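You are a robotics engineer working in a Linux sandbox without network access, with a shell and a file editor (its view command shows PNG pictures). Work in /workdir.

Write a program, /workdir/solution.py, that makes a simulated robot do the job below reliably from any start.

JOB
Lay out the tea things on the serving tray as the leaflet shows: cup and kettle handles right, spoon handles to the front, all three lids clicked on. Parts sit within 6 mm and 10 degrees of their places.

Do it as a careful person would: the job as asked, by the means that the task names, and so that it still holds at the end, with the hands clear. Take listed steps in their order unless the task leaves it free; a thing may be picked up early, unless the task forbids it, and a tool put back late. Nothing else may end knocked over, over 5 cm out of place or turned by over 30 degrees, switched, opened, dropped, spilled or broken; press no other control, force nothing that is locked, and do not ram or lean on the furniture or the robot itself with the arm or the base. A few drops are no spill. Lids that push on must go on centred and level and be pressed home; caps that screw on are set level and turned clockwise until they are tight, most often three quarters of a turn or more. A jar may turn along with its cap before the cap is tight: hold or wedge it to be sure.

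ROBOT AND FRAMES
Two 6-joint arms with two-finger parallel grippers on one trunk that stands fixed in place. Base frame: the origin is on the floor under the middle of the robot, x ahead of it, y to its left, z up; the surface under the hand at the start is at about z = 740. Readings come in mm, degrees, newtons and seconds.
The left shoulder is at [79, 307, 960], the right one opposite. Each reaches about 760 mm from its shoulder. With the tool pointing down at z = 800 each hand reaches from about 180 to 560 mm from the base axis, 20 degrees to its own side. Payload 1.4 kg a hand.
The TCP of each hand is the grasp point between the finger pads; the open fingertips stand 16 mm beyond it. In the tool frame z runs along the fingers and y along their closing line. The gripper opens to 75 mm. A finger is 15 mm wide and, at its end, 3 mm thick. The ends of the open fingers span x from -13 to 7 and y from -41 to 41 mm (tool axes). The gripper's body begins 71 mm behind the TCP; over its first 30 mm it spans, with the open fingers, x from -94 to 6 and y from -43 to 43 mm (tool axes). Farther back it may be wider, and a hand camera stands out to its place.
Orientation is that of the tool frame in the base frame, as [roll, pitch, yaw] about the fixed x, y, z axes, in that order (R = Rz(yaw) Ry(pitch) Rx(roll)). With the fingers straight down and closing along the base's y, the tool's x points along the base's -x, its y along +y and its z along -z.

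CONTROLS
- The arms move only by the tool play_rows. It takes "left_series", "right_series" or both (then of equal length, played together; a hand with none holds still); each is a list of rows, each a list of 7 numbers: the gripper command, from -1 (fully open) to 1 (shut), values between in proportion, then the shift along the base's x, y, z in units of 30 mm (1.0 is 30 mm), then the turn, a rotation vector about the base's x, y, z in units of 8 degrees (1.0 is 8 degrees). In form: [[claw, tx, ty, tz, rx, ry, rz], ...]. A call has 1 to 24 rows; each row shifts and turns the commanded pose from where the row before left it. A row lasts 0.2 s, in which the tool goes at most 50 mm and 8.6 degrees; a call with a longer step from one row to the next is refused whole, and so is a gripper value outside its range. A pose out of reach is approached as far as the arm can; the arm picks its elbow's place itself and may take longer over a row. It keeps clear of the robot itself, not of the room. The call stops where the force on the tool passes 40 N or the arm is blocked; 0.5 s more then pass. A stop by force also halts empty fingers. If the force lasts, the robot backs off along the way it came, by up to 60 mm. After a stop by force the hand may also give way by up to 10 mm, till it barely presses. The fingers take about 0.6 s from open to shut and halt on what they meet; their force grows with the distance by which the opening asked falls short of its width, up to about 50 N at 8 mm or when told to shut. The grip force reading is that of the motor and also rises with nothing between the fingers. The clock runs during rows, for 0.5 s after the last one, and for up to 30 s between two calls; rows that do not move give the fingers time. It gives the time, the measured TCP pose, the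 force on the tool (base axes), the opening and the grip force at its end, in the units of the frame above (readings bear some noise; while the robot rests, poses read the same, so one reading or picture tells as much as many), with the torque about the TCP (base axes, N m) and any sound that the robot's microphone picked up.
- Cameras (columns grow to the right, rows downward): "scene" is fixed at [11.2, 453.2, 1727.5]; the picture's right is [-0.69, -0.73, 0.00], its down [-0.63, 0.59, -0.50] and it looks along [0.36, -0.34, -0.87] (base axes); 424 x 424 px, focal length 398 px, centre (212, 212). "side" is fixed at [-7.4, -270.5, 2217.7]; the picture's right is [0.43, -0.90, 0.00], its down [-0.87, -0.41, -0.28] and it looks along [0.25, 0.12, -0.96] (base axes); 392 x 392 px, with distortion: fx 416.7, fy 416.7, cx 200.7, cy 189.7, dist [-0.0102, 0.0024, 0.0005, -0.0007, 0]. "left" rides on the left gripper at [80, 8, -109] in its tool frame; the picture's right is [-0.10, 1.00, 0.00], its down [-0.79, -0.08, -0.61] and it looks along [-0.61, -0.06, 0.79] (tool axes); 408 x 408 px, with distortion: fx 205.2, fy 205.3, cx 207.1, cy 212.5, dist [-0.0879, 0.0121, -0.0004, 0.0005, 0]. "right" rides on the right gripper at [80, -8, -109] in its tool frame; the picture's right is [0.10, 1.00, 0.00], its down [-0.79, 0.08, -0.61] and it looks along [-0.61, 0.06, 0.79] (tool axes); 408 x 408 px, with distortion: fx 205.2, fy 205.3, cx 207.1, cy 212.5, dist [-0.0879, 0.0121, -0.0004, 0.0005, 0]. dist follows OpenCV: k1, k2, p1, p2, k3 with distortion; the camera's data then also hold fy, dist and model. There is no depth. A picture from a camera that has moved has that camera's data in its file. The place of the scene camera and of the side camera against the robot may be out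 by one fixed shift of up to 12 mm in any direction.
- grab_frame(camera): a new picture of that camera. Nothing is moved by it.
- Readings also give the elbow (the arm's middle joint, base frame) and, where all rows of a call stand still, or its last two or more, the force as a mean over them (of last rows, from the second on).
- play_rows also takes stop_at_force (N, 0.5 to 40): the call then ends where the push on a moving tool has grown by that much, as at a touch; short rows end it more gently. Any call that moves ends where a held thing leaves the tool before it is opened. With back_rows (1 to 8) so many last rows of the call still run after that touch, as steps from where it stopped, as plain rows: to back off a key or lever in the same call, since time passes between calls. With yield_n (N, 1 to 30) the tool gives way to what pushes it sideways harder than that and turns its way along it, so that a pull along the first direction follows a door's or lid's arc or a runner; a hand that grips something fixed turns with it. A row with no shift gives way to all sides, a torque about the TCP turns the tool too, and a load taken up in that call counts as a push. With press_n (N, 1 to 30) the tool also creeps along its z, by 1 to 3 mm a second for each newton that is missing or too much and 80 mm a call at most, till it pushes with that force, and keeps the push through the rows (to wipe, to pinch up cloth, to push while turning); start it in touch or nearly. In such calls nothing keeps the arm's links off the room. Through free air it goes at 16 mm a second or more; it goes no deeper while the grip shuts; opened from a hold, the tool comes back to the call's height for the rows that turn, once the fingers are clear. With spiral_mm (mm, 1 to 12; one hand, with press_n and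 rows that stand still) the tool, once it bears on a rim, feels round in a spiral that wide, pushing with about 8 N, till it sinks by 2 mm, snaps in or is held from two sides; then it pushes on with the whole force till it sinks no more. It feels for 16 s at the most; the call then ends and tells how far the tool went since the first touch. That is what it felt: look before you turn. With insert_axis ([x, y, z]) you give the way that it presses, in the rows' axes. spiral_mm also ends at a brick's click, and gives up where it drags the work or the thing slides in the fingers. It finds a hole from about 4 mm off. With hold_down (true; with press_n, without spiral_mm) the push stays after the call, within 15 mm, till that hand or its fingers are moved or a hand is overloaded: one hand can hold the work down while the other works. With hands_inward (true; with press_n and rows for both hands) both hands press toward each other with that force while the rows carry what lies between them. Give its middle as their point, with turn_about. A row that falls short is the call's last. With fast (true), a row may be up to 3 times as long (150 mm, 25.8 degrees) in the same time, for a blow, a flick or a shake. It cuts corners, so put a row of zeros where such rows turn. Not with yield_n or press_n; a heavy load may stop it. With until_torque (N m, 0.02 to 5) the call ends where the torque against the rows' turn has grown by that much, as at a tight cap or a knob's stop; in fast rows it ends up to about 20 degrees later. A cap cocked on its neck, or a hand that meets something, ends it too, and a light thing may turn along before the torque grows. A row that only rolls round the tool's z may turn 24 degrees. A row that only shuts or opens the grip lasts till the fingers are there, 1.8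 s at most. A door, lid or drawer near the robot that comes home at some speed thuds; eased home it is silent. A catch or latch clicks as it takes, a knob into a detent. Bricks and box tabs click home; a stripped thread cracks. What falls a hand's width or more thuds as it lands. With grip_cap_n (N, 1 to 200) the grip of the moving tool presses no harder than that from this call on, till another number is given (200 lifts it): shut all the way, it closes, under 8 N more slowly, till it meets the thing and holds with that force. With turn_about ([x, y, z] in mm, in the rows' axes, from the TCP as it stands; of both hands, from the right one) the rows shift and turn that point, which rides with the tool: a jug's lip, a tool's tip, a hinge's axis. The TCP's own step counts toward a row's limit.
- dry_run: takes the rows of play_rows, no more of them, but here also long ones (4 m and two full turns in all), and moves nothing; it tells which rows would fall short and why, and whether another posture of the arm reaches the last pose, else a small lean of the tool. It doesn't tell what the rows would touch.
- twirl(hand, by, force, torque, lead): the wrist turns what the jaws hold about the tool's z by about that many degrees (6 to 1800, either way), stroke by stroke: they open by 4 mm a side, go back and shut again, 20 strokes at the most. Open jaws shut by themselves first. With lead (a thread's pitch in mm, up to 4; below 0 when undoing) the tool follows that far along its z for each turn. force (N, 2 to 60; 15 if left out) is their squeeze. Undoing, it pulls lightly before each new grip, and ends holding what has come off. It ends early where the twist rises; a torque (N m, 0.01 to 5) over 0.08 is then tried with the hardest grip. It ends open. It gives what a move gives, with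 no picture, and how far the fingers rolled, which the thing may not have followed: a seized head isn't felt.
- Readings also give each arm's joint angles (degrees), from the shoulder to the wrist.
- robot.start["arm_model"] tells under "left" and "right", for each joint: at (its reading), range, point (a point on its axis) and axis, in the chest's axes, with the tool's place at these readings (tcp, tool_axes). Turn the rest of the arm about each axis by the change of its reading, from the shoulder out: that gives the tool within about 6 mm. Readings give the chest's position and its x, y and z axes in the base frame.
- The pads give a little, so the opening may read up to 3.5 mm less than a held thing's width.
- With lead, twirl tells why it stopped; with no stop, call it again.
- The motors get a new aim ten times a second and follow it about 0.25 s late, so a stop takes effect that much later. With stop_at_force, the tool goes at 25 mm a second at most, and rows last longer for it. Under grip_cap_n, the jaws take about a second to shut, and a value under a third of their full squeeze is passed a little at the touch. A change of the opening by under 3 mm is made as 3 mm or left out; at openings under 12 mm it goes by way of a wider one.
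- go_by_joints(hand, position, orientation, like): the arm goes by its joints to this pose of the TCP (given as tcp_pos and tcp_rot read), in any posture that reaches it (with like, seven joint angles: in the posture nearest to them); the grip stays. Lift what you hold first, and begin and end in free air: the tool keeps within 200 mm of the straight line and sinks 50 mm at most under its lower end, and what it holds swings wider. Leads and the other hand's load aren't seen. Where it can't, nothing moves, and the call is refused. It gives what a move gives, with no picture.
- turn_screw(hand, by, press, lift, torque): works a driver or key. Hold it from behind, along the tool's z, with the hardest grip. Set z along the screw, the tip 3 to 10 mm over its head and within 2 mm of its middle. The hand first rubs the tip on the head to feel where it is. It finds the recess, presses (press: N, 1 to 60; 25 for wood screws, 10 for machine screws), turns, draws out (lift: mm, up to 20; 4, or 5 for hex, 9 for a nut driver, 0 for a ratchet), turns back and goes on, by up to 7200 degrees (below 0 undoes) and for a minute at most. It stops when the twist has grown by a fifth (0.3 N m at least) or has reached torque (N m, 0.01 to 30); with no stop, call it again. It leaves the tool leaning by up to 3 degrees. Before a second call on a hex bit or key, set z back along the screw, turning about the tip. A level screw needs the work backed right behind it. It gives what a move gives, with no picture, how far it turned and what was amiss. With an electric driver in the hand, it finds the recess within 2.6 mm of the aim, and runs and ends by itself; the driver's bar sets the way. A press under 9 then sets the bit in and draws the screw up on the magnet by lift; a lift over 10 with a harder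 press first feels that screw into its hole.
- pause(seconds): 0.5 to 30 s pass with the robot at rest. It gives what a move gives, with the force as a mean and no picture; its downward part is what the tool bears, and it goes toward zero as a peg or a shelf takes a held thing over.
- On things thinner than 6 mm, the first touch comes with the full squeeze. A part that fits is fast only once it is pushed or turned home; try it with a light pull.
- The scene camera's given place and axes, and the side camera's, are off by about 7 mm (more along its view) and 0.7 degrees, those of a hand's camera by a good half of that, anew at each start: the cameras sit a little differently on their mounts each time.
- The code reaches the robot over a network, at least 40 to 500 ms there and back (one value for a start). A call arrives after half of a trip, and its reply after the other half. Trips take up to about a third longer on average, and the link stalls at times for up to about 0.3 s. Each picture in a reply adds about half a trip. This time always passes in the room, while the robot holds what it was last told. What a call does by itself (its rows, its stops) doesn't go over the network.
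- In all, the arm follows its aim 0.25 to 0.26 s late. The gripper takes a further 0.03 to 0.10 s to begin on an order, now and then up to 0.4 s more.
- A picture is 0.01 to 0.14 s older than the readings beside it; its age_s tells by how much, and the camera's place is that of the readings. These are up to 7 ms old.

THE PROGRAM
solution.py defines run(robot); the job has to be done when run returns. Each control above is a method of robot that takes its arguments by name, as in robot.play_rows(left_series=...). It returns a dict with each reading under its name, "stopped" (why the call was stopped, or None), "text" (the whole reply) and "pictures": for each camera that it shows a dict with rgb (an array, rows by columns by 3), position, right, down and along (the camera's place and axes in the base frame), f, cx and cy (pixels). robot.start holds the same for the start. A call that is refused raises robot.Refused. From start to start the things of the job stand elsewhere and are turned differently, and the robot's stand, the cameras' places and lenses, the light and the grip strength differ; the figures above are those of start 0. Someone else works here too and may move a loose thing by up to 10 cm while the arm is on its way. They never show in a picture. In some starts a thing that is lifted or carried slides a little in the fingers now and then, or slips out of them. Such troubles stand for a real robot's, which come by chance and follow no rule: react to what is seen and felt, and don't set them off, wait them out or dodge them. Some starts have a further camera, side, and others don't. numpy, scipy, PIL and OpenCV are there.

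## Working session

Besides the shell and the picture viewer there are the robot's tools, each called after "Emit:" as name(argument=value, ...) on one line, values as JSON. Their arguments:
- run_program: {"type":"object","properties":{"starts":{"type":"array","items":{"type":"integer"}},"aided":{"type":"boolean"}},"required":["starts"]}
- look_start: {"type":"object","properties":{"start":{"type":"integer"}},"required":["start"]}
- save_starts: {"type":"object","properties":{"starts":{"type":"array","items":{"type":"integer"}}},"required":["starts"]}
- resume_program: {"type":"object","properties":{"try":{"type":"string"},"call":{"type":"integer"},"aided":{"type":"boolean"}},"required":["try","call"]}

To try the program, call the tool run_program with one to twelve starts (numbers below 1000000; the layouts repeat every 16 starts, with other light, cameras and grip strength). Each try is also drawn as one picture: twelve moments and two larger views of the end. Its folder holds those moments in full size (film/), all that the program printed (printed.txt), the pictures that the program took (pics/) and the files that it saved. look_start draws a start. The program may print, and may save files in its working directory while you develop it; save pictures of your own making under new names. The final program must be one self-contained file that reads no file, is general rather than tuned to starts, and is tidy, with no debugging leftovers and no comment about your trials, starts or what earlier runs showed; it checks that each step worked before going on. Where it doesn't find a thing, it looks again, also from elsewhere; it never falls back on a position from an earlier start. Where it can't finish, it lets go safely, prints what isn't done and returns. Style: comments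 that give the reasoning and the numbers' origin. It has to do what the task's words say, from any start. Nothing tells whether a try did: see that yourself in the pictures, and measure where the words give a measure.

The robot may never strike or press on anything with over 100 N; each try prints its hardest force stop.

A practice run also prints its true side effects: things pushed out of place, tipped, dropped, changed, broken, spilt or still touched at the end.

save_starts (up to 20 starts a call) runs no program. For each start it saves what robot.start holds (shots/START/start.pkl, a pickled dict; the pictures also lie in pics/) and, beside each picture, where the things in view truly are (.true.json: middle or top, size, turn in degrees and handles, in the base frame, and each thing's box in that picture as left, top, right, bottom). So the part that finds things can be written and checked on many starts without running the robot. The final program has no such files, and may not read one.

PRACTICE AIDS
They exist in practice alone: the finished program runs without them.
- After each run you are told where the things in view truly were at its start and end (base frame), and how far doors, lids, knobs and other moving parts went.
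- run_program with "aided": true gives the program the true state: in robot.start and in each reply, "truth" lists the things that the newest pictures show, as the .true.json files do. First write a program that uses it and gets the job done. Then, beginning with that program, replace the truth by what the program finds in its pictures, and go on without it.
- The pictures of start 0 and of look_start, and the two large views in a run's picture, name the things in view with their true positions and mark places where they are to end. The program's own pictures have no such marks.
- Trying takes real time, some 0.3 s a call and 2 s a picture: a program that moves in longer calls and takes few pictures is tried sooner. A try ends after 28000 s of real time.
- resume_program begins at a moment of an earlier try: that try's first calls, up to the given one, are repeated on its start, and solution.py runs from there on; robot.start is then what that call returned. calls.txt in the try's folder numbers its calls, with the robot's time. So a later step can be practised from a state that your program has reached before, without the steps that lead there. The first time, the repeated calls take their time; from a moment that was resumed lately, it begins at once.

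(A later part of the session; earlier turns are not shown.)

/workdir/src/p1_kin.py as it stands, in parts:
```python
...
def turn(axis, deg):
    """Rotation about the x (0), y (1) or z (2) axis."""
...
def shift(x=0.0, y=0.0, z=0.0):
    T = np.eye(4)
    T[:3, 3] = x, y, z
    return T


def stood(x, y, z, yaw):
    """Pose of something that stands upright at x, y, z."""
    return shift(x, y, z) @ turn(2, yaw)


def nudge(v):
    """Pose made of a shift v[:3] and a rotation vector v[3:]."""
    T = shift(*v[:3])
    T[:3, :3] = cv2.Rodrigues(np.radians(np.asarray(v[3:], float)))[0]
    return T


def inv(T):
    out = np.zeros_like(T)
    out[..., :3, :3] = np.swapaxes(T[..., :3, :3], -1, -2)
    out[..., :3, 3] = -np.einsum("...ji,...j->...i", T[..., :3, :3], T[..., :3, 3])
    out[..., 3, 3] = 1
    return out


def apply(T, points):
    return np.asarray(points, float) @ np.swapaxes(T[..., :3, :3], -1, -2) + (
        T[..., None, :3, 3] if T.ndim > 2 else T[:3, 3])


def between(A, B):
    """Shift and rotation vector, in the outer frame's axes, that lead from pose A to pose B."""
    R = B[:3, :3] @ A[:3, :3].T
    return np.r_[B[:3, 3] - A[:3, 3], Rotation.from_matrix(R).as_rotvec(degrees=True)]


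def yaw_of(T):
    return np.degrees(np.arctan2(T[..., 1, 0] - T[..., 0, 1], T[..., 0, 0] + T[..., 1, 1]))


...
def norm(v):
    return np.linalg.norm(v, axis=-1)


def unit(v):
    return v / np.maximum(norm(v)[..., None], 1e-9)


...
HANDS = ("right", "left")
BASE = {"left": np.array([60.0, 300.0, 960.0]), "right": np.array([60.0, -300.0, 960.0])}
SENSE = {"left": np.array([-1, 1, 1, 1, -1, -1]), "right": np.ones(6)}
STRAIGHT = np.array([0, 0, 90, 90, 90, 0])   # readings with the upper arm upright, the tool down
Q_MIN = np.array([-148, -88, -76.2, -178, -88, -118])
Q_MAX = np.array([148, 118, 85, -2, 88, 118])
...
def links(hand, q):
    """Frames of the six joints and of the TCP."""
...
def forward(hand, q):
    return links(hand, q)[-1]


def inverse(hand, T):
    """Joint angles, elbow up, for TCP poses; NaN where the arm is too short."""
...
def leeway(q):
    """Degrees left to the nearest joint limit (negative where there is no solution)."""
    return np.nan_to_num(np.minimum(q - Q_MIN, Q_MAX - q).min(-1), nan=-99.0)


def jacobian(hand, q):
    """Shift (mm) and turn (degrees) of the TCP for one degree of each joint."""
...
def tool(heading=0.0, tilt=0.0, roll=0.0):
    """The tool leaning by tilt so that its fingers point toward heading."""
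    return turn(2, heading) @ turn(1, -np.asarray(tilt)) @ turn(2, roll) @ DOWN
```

```bash
cd /workdir; cat > src/p2_arm.py <<'E'


# ----------------------------------------------------------------------------------------------
# Pictures
# ----------------------------------------------------------------------------------------------


class View:
    """A picture, with the pose of the camera that took it (x right, y down, z along)."""

    def __init__(self, picture, pose, gap=None):
        self.rgb = np.asarray(picture["rgb"], np.float32)
        self.pose, self.gap = pose, gap
        self.focal = np.array([picture["f"], picture.get("fy", picture["f"])])
        self.centre = np.array([picture["cx"], picture["cy"]]) - 0.5   # as pixel indices
        self.dist = np.asarray(picture.get("dist", np.zeros(5)), float)

    @property
    def eye(self):
        return self.pose[:3, 3]

    def project(self, points):
        """Pixel columns and rows of points; those behind the camera land far off the picture."""
        p = (points - self.eye) @ self.pose[:3, :3]
        depth = np.maximum(p[..., 2], 1.0)
        x, y = np.clip(p[..., 0] / depth, -3, 3), np.clip(p[..., 1] / depth, -3, 3)
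        k1, k2, p1, p2, k3 = self.dist
        r2 = x * x + y * y
        gain = 1 + r2 * (k1 + r2 * (k2 + r2 * k3))
        return np.stack([x * gain + 2 * p1 * x * y + p2 * (r2 + 2 * x * x),
                         y * gain + p1 * (r2 + 2 * y * y) + 2 * p2 * x * y],
                        -1) * self.focal + self.centre


def sample(image, uv, outside=0.0):
    """The image's values at the pixel places uv (any shape), interpolated."""
    flat = np.asarray(uv, np.float32).reshape(-1, 2)
    count = len(flat)
    padded = np.zeros((-(-max(count, 1) // 1024) * 1024, 2), np.float32)
    padded[:count] = flat
    got = cv2.remap(image, padded.reshape(-1, 1024, 2), None, cv2.INTER_LINEAR,
                    borderValue=(outside,) * 4)
    return got.reshape((-1,) + image.shape[2:])[:count].reshape(uv.shape[:-1] + image.shape[2:])


def robust_fit(residual, x, scale, spread, rounds=4):
    """Gauss-Newton under a Cauchy loss, x held near zero by the given spreads.

    Gives the solution and its information matrix."""
    x = np.array(x, float)
    prior = np.diag(1 / np.square(spread))
    for _ in range(rounds):
        r = residual(x)
        J = np.stack([(residual(x + 0.01 * e) - r) / 0.01 for e in np.eye(len(x))], 1)
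        w = 1 / (scale ** 2 + r ** 2)
        info = (J.T * w) @ J + prior
        x -= np.linalg.solve(info, (J.T * w) @ r + prior @ x)
    return x, info


# ----------------------------------------------------------------------------------------------
# The arms: true poses from the readings, and moves that allow for the soft, sticky joints
# ----------------------------------------------------------------------------------------------

# How far each joint trails its command before it slides (degrees), and its stiffness (N mm per
# degree): both from stepping the joints and from pressing on the table.
STICK = np.array([0.28, 1.05, 0.75, 0.52, 0.6, 0.52])
STIFF = np.radians([80e3, 80e3, 80e3, 20e3, 10e3, 10e3])
# What the readings miss, from pictures of the tray in many postures: a link yields under its own
# weight (degrees per N m), and stays behind its motor by a share of the trail.
SAG = np.array([0.0, 0.06, 0.0, 0.55, 0.3, 0.0])
LASH = np.array([0.55, 0.04, 0.01, 0.03, 0.15, 0.11])
# The rest differs at each start and is calibrated: six joint offsets, the camera's shift and turn
# on its mount, and the shift and tilt of the arm's foot. These are the spreads they show.
ERROR_SPREAD = np.array([0.8, 0.3, 0.3, 1.8, 1.8, 1.9, 2.5, 2, 2, 0.3, 0.4, 0.8, 6, 4, 2, 0.4, 0.9])
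OPEN = 75.0


def mount_of(hand):
    """The hand camera in the tool frame, as the task gives it."""
    s = 1 if hand == "left" else -1
    along, right = unit(np.array([-0.6092, -0.0597 * s, 0.7908])), np.array([-0.0975 * s, 0.9952, 0])
    down = unit(np.cross(along, right))
    T = shift(80.0, 7.9 * s, -109.7)
    T[:3, :3] = np.c_[np.cross(down, along), down, along]
    return T


def weight_torques(F):
    """Rough torque of the links' weight (kg: 1.2, 0.85, 0.45, 0.35, 0.6) at each joint, N m."""
    at = [f[..., :3, 3] for f in F]
    hand = at[6] - 35 * F[6][..., :3, 0] - 90 * F[6][..., :3, 2]
    loads = ((0, at[0]), (1.2, (at[1] + at[2]) / 2), (0.85, (at[2] + at[3]) / 2),
             (0.45, (at[3] + at[4]) / 2), (0.35, at[4]), (0.6, hand))
    axes = (F[0][..., :3, 2], F[1][..., :3, 1], F[2][..., :3, 1], F[3][..., :3, 1],
            -F[4][..., :3, 0], -F[5][..., :3, 2])
    torques = []
    for j, axis in enumerate(axes):
        lever = sum(mass * (middle - at[j]) for mass, middle in loads[j:]) * 9.81e-3
        torques.append(axis[..., 1] * lever[..., 0] - axis[..., 0] * lever[..., 1])
    return np.stack(torques, -1)


class Blocked(Exception):
    """A move ended early."""


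class Arm:
    def __init__(self, robot, hand):
        self.robot, self.hand = robot, hand
        self.errors = np.zeros(len(ERROR_SPREAD))
        self.claw = -1.0
        self.load = 0.0                  # weight in the hand, N
        self.way = np.zeros(6)           # the direction in which each joint last moved
        self.q = None
        self.sounds = []
        self.read(robot.start)
        self.aim = self.q.copy()         # the commanded joint angles
        self.aim_known = False

    def read(self, reply):
        h = self.hand
        q = (np.delete(reply[h + "_joint angles"], 2) - STRAIGHT) * SENSE[h]
        if self.q is not None:
            self.way = np.where(abs(q - self.q) > 0.15, np.sign(q - self.q), self.way)
        self.q = q
        self.reading = shift(*reply[h + "_tcp_pos"])
        self.reading[:3, :3] = Rotation.from_euler("xyz", reply[h + "_tcp_rot"], True).as_matrix()
        self.gap = reply[h + "_finger_gap"]
        self.force = np.array(reply.get(h + "_mean force", reply[h + "_contact_force"]))
        self.reply = reply

    # -- where the hand truly is

    def true(self, q, trail=0.0, errors=None):
        """The TCP's true pose at the read joint angles q."""
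        e = self.errors if errors is None else errors
        q = q + e[:6] + SAG * weight_torques(links(self.hand, q)) - LASH * trail
        foot = BASE[self.hand]
        return shift(*foot) @ nudge([*e[12:17], 0]) @ shift(*-foot) @ forward(self.hand, q)

    def solve(self, T):
        """The readings at which the TCP truly is at T."""
        e, foot = self.errors, BASE[self.hand]
        q = inverse(self.hand, shift(*foot) @ inv(nudge([*e[12:17], 0])) @ shift(*-foot) @ T)
        return q - e[:6] - SAG * weight_torques(links(self.hand, q))

    def mount(self, errors=None):
        e = self.errors if errors is None else errors
        T = mount_of(self.hand)
        T[:3, 3] += e[6:9]
        T[:3, :3] = nudge([0, 0, 0, *e[9:12]])[:3, :3] @ T[:3, :3]
        return T

    def state(self, reading=None):
        """What true_from needs to know of this moment."""
        trail = np.clip(self.aim - self.q, -1.3 * STICK, 1.3 * STICK)
        return self.q, trail, self.reading if reading is None else reading

    def true_from(self, state, errors=None):
        # The joint readings are rounded, so they only supply the correction to the read pose.
        q, trail, reading = state
        return self.true(q, trail, errors) @ inv(forward(self.hand, q)) @ reading

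    @property
    def pose(self):
        return self.true_from(self.state())

    def look(self):
        picture = self.robot.grab_frame(camera=self.hand)["pictures"][self.hand]
        told = shift(*picture["position"])
        told[:3, :3] = Rotation.from_matrix(
            np.c_[picture["right"], picture["down"], picture["along"]]).as_matrix()
        state = self.state(told @ inv(mount_of(self.hand)))
        view = View(picture, self.true_from(state) @ self.mount(), self.gap)
        view.state, view.tcp, view.hand = state, self.true_from(state), self.hand
        return view

    # -- moving

    def sync(self):
        """Make the commanded pose known again: go_by_joints sets it outright. Only in free air."""
        if not self.aim_known:
            aim = np.clip(self.q + self.give(self.q), Q_MIN + 1, Q_MAX - 1)
            T = forward(self.hand, aim)
            try:
                self.read(self.robot.go_by_joints(
                    hand=self.hand, position=T[:3, 3].tolist(),
                    orientation=Rotation.from_matrix(T[:3, :3]).as_euler("xyz", True).tolist()))
                self.aim, self.aim_known = aim, True
            except self.robot.Refused:
                pass

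    def give(self, q, push=(0.0, 0.0, 0.0)):
        """How far the command has to lead the joints to bear the load and to push (N) as well."""
        return jacobian(self.hand, q)[:3].T @ np.add(push, (0, 0, self.load)) * np.degrees(1) / STIFF

    def play(self, aims, rest=0, claws=None, **options):
        """Lead the command through the joint angles aims, one row each, then rest some rows."""
        aims = [np.clip(a, Q_MIN + 0.3, Q_MAX - 0.3) for a in aims]
        aims += [aims[-1] if aims else self.aim] * rest
        claws = [self.claw] * len(aims) if claws is None else claws
        for first in range(0, len(aims), 24):
            poses = forward(self.hand, np.array([self.aim] + aims[first:first + 24]))
            rows = [[claw, *(between(a, b) / (30, 30, 30, 8, 8, 8)).tolist()]
                    for claw, a, b in zip(claws[first:], poses, poses[1:])]
            reply = self.robot.play_rows(**{self.hand + "_series": rows}, **options)
            self.read(reply)
            self.aim, self.claw = aims[first:first + 24][-1], rows[-1][0]
            if reply["stopped"]:
                self.aim, self.aim_known = self.q + self.way * STICK + self.give(self.q), False
                raise Blocked(reply["stopped"])

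    def follow(self, path, speed=45.0, rest=0, claw=None):
        """Move through the joint angles of path, at speed mm a row, easing in and out."""
        corners = [self.q] + list(path)
        fine = np.vstack([np.linspace(a, b, 9)[1:] for a, b in zip(corners, corners[1:])])
        fine = np.vstack([self.q, fine])
        poses = forward(self.hand, fine)
        steps = np.array([between(a, b) for a, b in zip(poses, poses[1:])])
        # A degree of turn is timed like 5 mm, and one of the shoulder or elbow like 5 mm too.
        length = np.r_[0, np.cumsum(np.maximum.reduce(
            [norm(steps[:, :3]), 5 * norm(steps[:, 3:]), 5 * abs(np.diff(fine, axis=0)).max(1),
             np.full(len(steps), 1e-6)]))]
        count = int(np.ceil(length[-1] / speed)) + 1
        pace = np.minimum(1, np.minimum(np.arange(count) + 1, count - np.arange(count)) / 2)
        marks = np.cumsum(pace) / pace.sum() * length[-1]
        points = np.stack([np.interp(marks, length, fine[:, j]) for j in range(6)], 1)
        aims, way, last = [], self.way, self.q
        for q in points:
            moved = abs(q - last) > 0.2
            way, last = np.where(moved, np.sign(q - last), way), np.where(moved, q, last)
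            aims.append(q + way * STICK + self.give(q))
        self.claw = self.claw if claw is None else claw
        self.play(aims, rest, fast=True)

    def settle(self, T, within=0.8, tries=4):
        """Creep onto the true pose T, joint by joint. Gives the miss that is left, in mm."""
        for attempt in range(tries + 1):
            off = between(self.pose, T)
            # Height matters less than place: a contact takes it up. A degree counts like 1 mm.
            miss = max(norm(off[:3] * (1, 1, 0.6)), norm(off[3:]))
            if miss < within or attempt == tries:
                return miss
            J = jacobian(self.hand, self.q)
            step = np.linalg.solve(J.T @ J + 0.05 * np.eye(6), J.T @ off)
            step[abs(step) * norm(J.T) < 0.35 * within] = 0
            # A joint that has to turn back must first be led across its slack.
            back = step * self.way < 0
            self.way = np.where(step != 0, np.sign(step), self.way)
            self.play([self.aim + step + np.sign(step) * STICK * np.where(back, 1.6, 0.08)], rest=1)
E
cat > src/p3_tray.py <<'E'


# ----------------------------------------------------------------------------------------------
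# The tray. Its frame has x to the right and y to the back, as in the leaflet's plan, and z = 0 on
# the table. The raised gold outlines, measured in close-ups, serve as a calibration target.
# ----------------------------------------------------------------------------------------------

TABLE = 740.0
TRAY_FLOOR, RIB_MIDDLE = 6.0, 9.0
RINGS = {"stand": (-158.3, 86.2, 46.4), "kettle": (130.9, 71.2, 64.8),
         "left saucer": (-147.5, -77.0, 37.5), "right saucer": (18.4, -77.0, 37.5),
         "coaster": (162.0, -98.7, 38.3)}                                 # x, y, radius
FRAMES = {"tea": (-64.8, 86.3, 30.2, 44.3), "sugar": (13.2, 86.3, 30.2, 44.3),
          "left spoon": (-64.8, -77.4, 15.7, 64.3), "right spoon": (100.4, -77.4, 15.7, 64.3),
          "sweet": (162.2, -26.5, 25.4, 13.3)}                            # x, y, half sizes


def rib_distance(xy):
    """Signed distance to the nearest outline's middle line, positive outside."""
    rings, frames = np.array(list(RINGS.values())), np.array(list(FRAMES.values()))
    xy = xy[..., None, :2]
    d = np.concatenate([norm(xy - rings[:, :2]) - rings[:, 2],
                        (abs(xy - frames[:, :2]) - frames[:, 2:]).max(-1)], -1)
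    return np.take_along_axis(d, abs(d).argmin(-1)[..., None], -1)[..., 0]


def grid(half_x, half_y, step, z=0.0):
    x, y = np.meshgrid(np.arange(-half_x, half_x + 1e-6, step),
                       np.arange(-half_y, half_y + 1e-6, step))
    return np.stack([x, y, np.full_like(x, z)], -1)


def gold_points(view, tray, margin):
    """Points on thin gold lines, as they would lie in the plane of the outlines (tray frame)."""
    step = 1.25
    plane = grid(220 + margin, 155 + margin, step, RIB_MIDDLE)
    world = apply(tray, plane.reshape(-1, 3)).reshape(plane.shape)
    rgb = sample(cv2.GaussianBlur(view.rgb, (0, 0), 0.6), view.project(world), np.nan)
    seen = cv2.erode(np.isfinite(rgb[..., 0]).astype(np.uint8), np.ones((7, 7))) > 0
    seen &= unit(view.eye - world)[..., 2] > 0.4
    rgb = np.nan_to_num(rgb)
    light = cv2.GaussianBlur(np.log(rgb[..., 0] + rgb[..., 1] + 20), (0, 0), 0.8)
    thin = light - cv2.morphologyEx(light, cv2.MORPH_OPEN, np.ones((11, 11), np.uint8))
    yellow = ((rgb[..., 0] + rgb[..., 1]) / 2 - rgb[..., 2]) / (rgb.mean(-1) + 10)
    gold = cv2.GaussianBlur(thin * np.clip(4 * cv2.blur(yellow, (3, 3)), 0, 1), (0, 0), 1.3)
    # A ridge's crest is where the slope across it vanishes.
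    gy, gx = np.gradient(gold)
    (gxy, gxx), gyy = np.gradient(gx), np.gradient(gy, axis=0)
    bend = (gxx + gyy) / 2 - np.hypot((gxx - gyy) / 2, gxy)
    angle = np.arctan2(2 * gxy, gxx - gyy) / 2 + np.pi / 2
    across = np.stack([np.cos(angle), np.sin(angle)], -1)
    offset = across * (-(gx * across[..., 0] + gy * across[..., 1])
                       / np.minimum(bend, -1e-9))[..., None]
    crest = seen & (gold > 0.07) & (bend < -0.005) & (abs(offset).max(-1) < 0.55)
    points = plane[crest]
    points[:, :2] += step * offset[crest]
    return points[::2]


def match_outlines(points, reach, swing):
    """The shift and turn of the tray, out of a coarse search, that puts its outlines on points."""
    step, best = 4.0, (-1.0, None)
    pattern = np.exp(-(rib_distance(grid(220, 156, step)) / 6) ** 2).astype(np.float32)
    pattern -= pattern.mean()
    half = np.array([220, 156]) + step * round(reach / step)
    for yaw in np.arange(-swing, swing + 1, 3.0):
        x, y = apply(turn(2, -yaw), points)[:, :2].T
        counts = np.histogram2d(y, x, [np.arange(-h - step / 2, h + step, step)
                                       for h in half[::-1]])[0]
        _, score, _, at = cv2.minMaxLoc(cv2.matchTemplate(
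            np.minimum(counts, 2).astype(np.float32), pattern, cv2.TM_CCORR))
        if score > best[0]:
            best = score, turn(2, yaw) @ shift(*(step * np.array(at) - half + (220, 156)))
    return best[1]


def camera_from_tray(view, tray, reach=40, swing=6):
    """The camera's pose in the tray's frame as the outlines show it, with its covariance.

    None where too little of them is found."""
    points = gold_points(view, tray, reach)
    if len(points) < 100:
        return None
    found = tray @ match_outlines(points, reach, swing)
    camera = inv(found) @ view.pose
    rays = apply(inv(view.pose) @ tray, points) @ camera[:3, :3].T

    def misses(x):
        eye, ray = camera[:3, 3] + x[:3], rays @ nudge(x)[:3, :3].T
        hit = ray * ((RIB_MIDDLE - eye[2]) / ray[:, 2:])
        return rib_distance(eye + hit) * view.focal[0] / norm(hit)

    x = np.zeros(6)
    for scale in (5.0, 2.5, 1.2, 0.5):
        x, info = robust_fit(misses, x, scale, (15, 15, 15, 4, 4, 4), 5)
    good = abs(misses(x)) < 1.0
    if good.sum() < 100 or good.mean() < 0.5:
        return None
    camera[:3, :3] = nudge(x)[:3, :3] @ camera[:3, :3]
    camera[:3, 3] += x[:3]
    # Neighbouring points share their errors, and the joints have some play of their own.
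    return camera, 6 * np.linalg.inv(info) + np.diag(np.square([0.3, 0.3, 0.3, 0.05, 0.05, 0.05]))


def calibrate(sightings, tray):
    """Fit the arms' errors and the tray's pose to sightings: (arm, state, camera, covariance)."""
    arms = list(dict.fromkeys(s[0] for s in sightings))
    size = len(ERROR_SPREAD)
    batches = [[np.array(column) for column in zip(*(s[1] for s in sightings if s[0] is arm))]
               for arm in arms]
    ordered = [s for arm in arms for s in sightings if s[0] is arm]
    seen = np.array([s[2] for s in ordered])
    weights = np.array([np.linalg.cholesky(np.linalg.inv(s[3])).T for s in ordered])

    def misses(x):
        model = inv(tray @ stood(x[0], x[1], 0, x[2])) @ np.concatenate([
            arm.true_from(batch, e) @ arm.mount(e)
            for arm, batch, e in zip(arms, batches, x[3:].reshape(-1, size))])
        turns = Rotation.from_matrix(seen[:, :3, :3] @ model[:, :3, :3].transpose(0, 2, 1))
        off = np.c_[seen[:, :3, 3] - model[:, :3, 3], turns.as_rotvec(degrees=True)]
        return np.einsum("nij,nj->ni", weights, off).ravel()

    x = np.concatenate([np.zeros(3)] + [arm.errors for arm in arms])
    spread = np.concatenate([(200, 200, 30)] + [ERROR_SPREAD] * len(arms))
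    for scale in (30.0, 2.0):
        x, _ = robust_fit(lambda x: misses(x) * 2, x, scale, spread, 3)
    for arm, e in zip(arms, x[3:].reshape(-1, size)):
        arm.errors = e
    return tray @ stood(x[0], x[1], 0, x[2]), np.median(abs(misses(x)))
E
cat > ex3.py <<'E'

import pickle, time
def run(robot):
    log=[];t0=time.process_time()
    arms={h:Arm(robot,h) for h in HANDS}
    def at(h,p,R): T=R.copy();T[:3,3]=p;return arms[h].solve(T)
    def park(h): arms[h].follow([at(h,[290,450 if h=='left' else -450,1020],tool(30 if h=='left' else -30,15))],speed=80)
    def snap(a,tag,**k):
        v=a.look();log.append(dict(tag=tag,h=a.hand,rgb=v.rgb.astype(np.uint8),pose=v.pose,state=v.state,gap=v.gap,other=arms['left' if a.hand=='right' else 'right'].state(),pic=dict(f=v.focal[0],fy=v.focal[1],cx=v.centre[0]+.5,cy=v.centre[1]+.5,dist=v.dist),**k));return v
    for h in HANDS: arms[h].sync()
    park('left')
    tray=stood(330,50,TABLE,-90);S=[]
    rng=np.random.default_rng(int(robot.start['left_tcp_pos'][0]*10))
    def safe(h,T,q,zmin):
        c=apply(T,[[80,0,-109],[0,0,16],[-94,0,-71],[-44,0,-166]])
        return leeway(q)>4 and c[:,0].min()>215 and c[:,2].min()>zmin and not np.any((c[:,1]>-300)&(c[:,0]>545+(c[:,2]-740)*.53))and c[:,1].max()<570
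    def pick(h,target,zmin,d,tilt,head=180):
        for k in range(4000):
            R=tool(rng.uniform(-head,head),rng.uniform(*tilt),rng.uniform(-180,180))
            if k>2000: d=(d[0],d[1]+.2);R=tool(rng.uniform(-40,40),rng.uniform(0,50),rng.uniform(-90,90))
            T=R.copy();T[:3,3]=target-R[:3,:3]@(np.array([80,0,-109])+unit(np.array([-.33,0,.94])+rng.normal(size=3)*.08)*rng.uniform(*d))
            q=arms[h].solve(T)
            if safe(h,T,q,zmin) and (T[:3,:3]@[-.33,0,.94])[2]<-.45: return q
    def goto(a,q):
        mid=[]
        for x in (a.q,q):
            T=a.true(x);x=x.copy()
            while a.true(x)[2,3]<930: x[1]-=2;x[2]-=1.;x[3]=min(x[3]+3,-8)
            mid.append(x)
        a.follow(mid+[q] if abs(q-a.q)[:2].max()>8 or a.hand=='left' else [q],speed=85,rest=3)
    for h in HANDS:
        a=arms[h]
        for k in range(14):
            q=pick(h,apply(tray,[rng.uniform(-60,60),rng.uniform(-40,40),0]),900,(300,380) if k==0 else (260,360),(0,15) if k<2 else (0,50))
            if q is None: continue
            a.follow([q],speed=85,rest=3);v=snap(a,'cal')
            first=not any(s[0] is a for s in S)
            got=camera_from_tray(v,tray,160 if not S else 60 if first else 30,24 if not S else 9)
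            if got is None: print('no tray',h,k);continue
            if not S: tray=v.pose@inv(got[0]);tray=stood(tray[0,3],tray[1,3],TABLE,yaw_of(tray))
            log[-1]['got']=got;S.append((a,v.state,*got));tray,res=calibrate(S,tray)
        print(h,np.round(tray[:2,3],1),round(yaw_of(tray),1),round(res,2),round(time.process_time()-t0,1))
        park(h)
    R,L=arms['right'],arms['left']
    R.follow([at('right',[380,-110,930],tool())],speed=80)
    misses=[]
    for k in range(10):
        T=shift(380+rng.uniform(-30,30),-110+rng.uniform(-30,30),rng.uniform(880,940))@tool(rng.uniform(-10,60));R.follow([R.solve(T)],rest=1)
        misses.append([R.settle(T,.6,0)]+[R.settle(T,.6,1) for _ in range(4)])
    print(np.round(np.median(misses,0),1),np.round(np.max(misses,0),1))
    if robot.start['truth'][0]['centre'][0]==318:
      L.follow([at('left',[380,90,960],tool(-60,45))],speed=60,rest=3)
      for head,c in ((0,-1),(45,-1),(90,-1),(90,1),(135,-1),(-45,-1),(-75,-1),(-75,1)):
        R.follow([at('right',[380,-110,930],tool(head))],speed=80,rest=4,claw=c);snap(L,'hand',ogap=R.gap)
      R.play([],rest=4,claws=[-1]*4);park('left')
    things=[t for t in robot.start['truth'] if 'tray' not in t['name']]
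    tx,ty=tray[:2,3]
    T={'right':[(tx+235,ty+y,745) for y in (-100,-20,60)]+[(tx+180,-450,745),(tx+180,-530,745)],'left':[(tx+235,ty+y,745) for y in (100,170,240)]}
    for t in things:
        if 'spoon' not in t['name']: T['left' if t['centre'][1]>300 else 'right'].append(t['centre'])
    for h in HANDS:
        for target in sorted(T[h],key=lambda t:np.arctan2(t[1]-BASE[h][1],t[0])):
            qs=[pick(h,np.array(target),900 if target[1]>300 else 830,(150,200),(0,50)) for k in range(4 if target[1]<300 else 7)]
            for q in sorted([q for q in qs if q is not None],key=lambda q:q[5]):
                try: goto(arms[h],q)
                except Blocked as e: print('blocked',e);arms[h].sync();continue
                snap(arms[h],'tour')
        goto(arms[h],at(h,[290,450 if h=='left' else -450,1020],tool(30 if h=='left' else -30,15)))
    pickle.dump(dict(log=log,errors={h:arms[h].errors for h in HANDS},tray=tray,truth=robot.start['truth'],end=robot.grab_frame(camera='scene')['truth']),open('log.pkl','wb'))
E
cat src/p1_kin.py src/p2_arm.py src/p3_tray.py ex3.py > solution.py
cat > t16.py <<'E'
exec(open('solution.py').read())
import time
np.set_printoptions(precision=2,suppress=True,linewidth=200)
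C=[c for c in pickle.load(open('cal1.pkl','rb')) if c['st']==12][::5]
for c in C:
    p=c['p'];T=shift(*p['position']);T[:3,:3]=np.c_[p['right'],p['down'],p['along']]
    t=time.time();v=View(p,T);got=camera_from_tray(v,stood(330,50,TABLE,-90),160,24)
    if got is None: print('none');continue
    print(between(T,stood(368,134,TABLE,-84)@got[0]),c['x'],np.sqrt(np.diag(got[1])),round(time.time()-t,2))
E
OMP_NUM_THREADS=1 python3 t16.py; (while true; do ps aux --sort=-%cpu | head -8 | cut -c1-150 > /tmp/ps_$(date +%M).txt; sleep 60; done) > /dev/null 2>&1 &
```

```text
[ 6.55  3.7  -7.3  -2.48  1.49 -0.46] [ 6.06  2.89 -8.72 -2.46  1.47 -0.46] [0.5  0.52 0.35 0.11 0.1  0.06] 0.17
[-1.64 -0.91 -1.79 -3.21  0.76 -0.47] [-2.7  -3.11 -2.07 -3.2   0.73 -0.46] [0.7  0.86 0.72 0.13 0.12 0.07] 0.17
[ 0.6  -7.51 -7.97 -2.65  0.78 -1.17] [ 0.68 -9.64 -7.64 -2.76  0.77 -1.15] [0.58 0.84 0.81 0.12 0.11 0.07] 0.17
[-0.95 -5.54 -8.8  -3.    0.76 -0.8 ] [ -0.55  -7.   -10.5   -3.03   0.79  -0.81] [0.39 0.44 0.39 0.09 0.08 0.06] 0.17
[-2.28 -4.61 -9.41 -2.75  1.39 -0.78] [-1.92 -6.07 -9.34 -2.96  1.4  -0.78] [0.46 0.61 0.61 0.1  0.1  0.07] 0.16
[-0.14 -6.26 -5.9  -2.97  0.44 -1.13] [ 0.42 -7.63 -6.98 -2.93  0.46 -1.13] [0.49 0.58 0.42 0.11 0.09 0.06] 0.17
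[-10.8    0.57   4.87  -0.78  -2.25   0.21] [-10.25   1.71   5.5   -0.72  -2.24   0.21] [1.11 1.57 0.65 0.23 0.17 0.08] 0.16
[-3.2  -5.53 -4.47 -0.23 -0.23  0.45] [-3.04 -7.17 -4.97 -0.25 -0.16  0.47] [0.67 0.97 0.61 0.18 0.13 0.07] 0.15
[-8.1   7.62 -2.63 -1.51 -1.24  0.45] [-8.78  9.11 -3.24 -1.56 -1.23  0.47] [0.67 0.88 0.52 0.14 0.11 0.07] 0.15
[-2.89  6.01 -4.84 -1.49 -0.36  0.93] [-3.46  5.57 -6.13 -1.47 -0.41  0.95] [0.49 0.63 0.36 0.12 0.09 0.06] 0.15
[-8.45 -0.37  2.28 -1.05 -1.45  0.61] [-8.6  -1.13  1.72 -1.06 -1.37  0.62] [0.64 0.77 0.44 0.14 0.11 0.07] 0.15
```

```bash
cd /workdir; ls; wc -l src/*.py ex3.py solution.py; ls runs | tail -20; cat src/p1_kin.py
```

```text
cal0.pkl
cal1.pkl
ex1.py
ex2.py
ex3.py
geo.py
kin.py
pics
runs
shots
solution.py
src
start0
t1.py
t10.py
t11.py
t12.py
t13.py
t14.py
t15.py
t16.py
t2.py
t3.py
t4.py
t5.py
t6.py
t7.py
t8.py
t9.py
up.py
v
  150 src/p1_kin.py
  251 src/p2_arm.py
  129 src/p3_tray.py
   69 ex3.py
  599 solution.py
 1198 total
002_start6
003_start0
004_start0
005_start12
005_start16
005_start5
005_start7
import numpy as np
import cv2
from scipy.optimize import least_squares
from scipy.spatial.transform import Rotation

cv2.setNumThreads(1)

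# ----------------------------------------------------------------------------------------------
# Poses: 4 x 4 matrices in mm, angles in degrees. Most helpers also take stacks of them.
# ----------------------------------------------------------------------------------------------


def turn(axis, deg):
    """Rotation about the x (0), y (1) or z (2) axis."""
    a = np.radians(np.asarray(deg, float))
    T = np.zeros(a.shape + (4, 4))
    i, j = (axis + 1) % 3, (axis + 2) % 3
    T[..., axis, axis] = T[..., 3, 3] = 1
    T[..., i, i] = T[..., j, j] = np.cos(a)
    T[..., j, i] = np.sin(a)
    T[..., i, j] = -T[..., j, i]
    return T


def shift(x=0.0, y=0.0, z=0.0):
    T = np.eye(4)
    T[:3, 3] = x, y, z
    return T


def stood(x, y, z, yaw):
    """Pose of something that stands upright at x, y, z."""
    return shift(x, y, z) @ turn(2, yaw)


def nudge(v):
    """Pose made of a shift v[:3] and a rotation vector v[3:]."""
    T = shift(*v[:3])
    T[:3, :3] = cv2.Rodrigues(np.radians(np.asarray(v[3:], float)))[0]
    return T


def inv(T):
    out = np.zeros_like(T)
    out[..., :3, :3] = np.swapaxes(T[..., :3, :3], -1, -2)
    out[..., :3, 3] = -np.einsum("...ji,...j->...i", T[..., :3, :3], T[..., :3, 3])
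    out[..., 3, 3] = 1
    return out


def apply(T, points):
    return np.asarray(points, float) @ np.swapaxes(T[..., :3, :3], -1, -2) + (
        T[..., None, :3, 3] if T.ndim > 2 else T[:3, 3])


def between(A, B):
    """Shift and rotation vector, in the outer frame's axes, that lead from pose A to pose B."""
    R = B[:3, :3] @ A[:3, :3].T
    return np.r_[B[:3, 3] - A[:3, 3], Rotation.from_matrix(R).as_rotvec(degrees=True)]


def yaw_of(T):
    return np.degrees(np.arctan2(T[..., 1, 0] - T[..., 0, 1], T[..., 0, 0] + T[..., 1, 1]))


def tilt_of(T):
    return np.degrees(np.arccos(np.clip(T[..., 2, 2], -1, 1)))


def wrap(deg, period=360.0):
    return (deg + period / 2) % period - period / 2


def norm(v):
    return np.linalg.norm(v, axis=-1)


def unit(v):
    return v / np.maximum(norm(v)[..., None], 1e-9)


# ----------------------------------------------------------------------------------------------
# Kinematics. Lengths and ranges are those of robot.start["arm_model"], less its idle third joint.
# Angles are kept in the right arm's sense; the left arm counts three of its joints the other way.
# ----------------------------------------------------------------------------------------------

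HANDS = ("right", "left")
BASE = {"left": np.array([60.0, 300.0, 960.0]), "right": np.array([60.0, -300.0, 960.0])}
SENSE = {"left": np.array([-1, 1, 1, 1, -1, -1]), "right": np.ones(6)}
STRAIGHT = np.array([0, 0, 90, 90, 90, 0])   # readings with the upper arm upright, the tool down
Q_MIN = np.array([-148, -88, -76.2, -178, -88, -118])
Q_MAX = np.array([148, 118, 85, -2, 88, 118])
SHOULDER, UPPER_ARM, FOREARM, WRIST = 20.0, 264.0, (245.0, 60.0), 74.0
DOWN = np.diag([-1.0, 1.0, -1.0, 1.0])       # the tool with its fingers straight down
FLANGE = shift(-44.0, 0, -166.3) @ DOWN      # the TCP, from where the last two axes cross


def links(hand, q):
    """Frames of the six joints and of the TCP."""
    q = np.asarray(q, float)
    steps = ((shift(*BASE[hand]), 2, 1), (shift(SHOULDER), 1, 1), (shift(z=UPPER_ARM), 1, 1),
             (shift(FOREARM[0], 0, FOREARM[1]), 1, 1), (shift(z=-WRIST), 0, -1), (np.eye(4), 2, -1))
    frames, T = [], np.eye(4)
    for j, (offset, axis, sign) in enumerate(steps):
        T = T @ offset @ turn(axis, sign * q[..., j])
        frames.append(T)
    return frames + [T @ FLANGE]


def forward(hand, q):
    return links(hand, q)[-1]


def inverse(hand, T):
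    """Joint angles, elbow up, for TCP poses; NaN where the arm is too short."""
    W = T @ inv(FLANGE)
    w = W[..., :3, 3] - BASE[hand]
    swing = np.degrees(np.arctan2(w[..., 1], w[..., 0]))
    L = turn(2, -swing) @ W
    pitch = np.degrees(np.arctan2(L[..., 0, 2], L[..., 2, 2]))
    side = np.degrees(np.arcsin(np.clip(L[..., 1, 2], -1, 1)))
    roll = -yaw_of(turn(0, side) @ turn(1, -pitch) @ L)
    out = np.hypot(w[..., 0], w[..., 1]) - SHOULDER + WRIST * np.sin(np.radians(pitch))
    up = w[..., 2] + WRIST * np.cos(np.radians(pitch))
    fore = np.hypot(*FOREARM)
    c = (out ** 2 + up ** 2 - UPPER_ARM ** 2 - fore ** 2) / (2 * UPPER_ARM * fore)
    bend = np.arccos(np.where(abs(c) < 1, c, np.nan))
    lean = np.degrees(np.arctan2(out, up)
                      - np.arctan2(fore * np.sin(bend), UPPER_ARM + fore * np.cos(bend)))
    elbow = np.degrees(bend - np.arctan2(FOREARM[0], FOREARM[1]))
    return np.stack([swing, lean, elbow, pitch - lean - elbow, side, roll], -1)


def leeway(q):
    """Degrees left to the nearest joint limit (negative where there is no solution)."""
    return np.nan_to_num(np.minimum(q - Q_MIN, Q_MAX - q).min(-1), nan=-99.0)


def jacobian(hand, q):
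    """Shift (mm) and turn (degrees) of the TCP for one degree of each joint."""
    F = links(hand, q)
    axes = np.array([F[0][:3, 2], F[1][:3, 1], F[2][:3, 1], F[3][:3, 1], -F[4][:3, 0],
                     -F[5][:3, 2]])
    arms = F[6][:3, 3] - np.array([f[:3, 3] for f in F[:6]])
    return np.c_[np.radians(np.cross(axes, arms)), axes].T


def tool(heading=0.0, tilt=0.0, roll=0.0):
    """The tool leaning by tilt so that its fingers point toward heading."""
    return turn(2, heading) @ turn(1, -np.asarray(tilt)) @ turn(2, roll) @ DOWN
```

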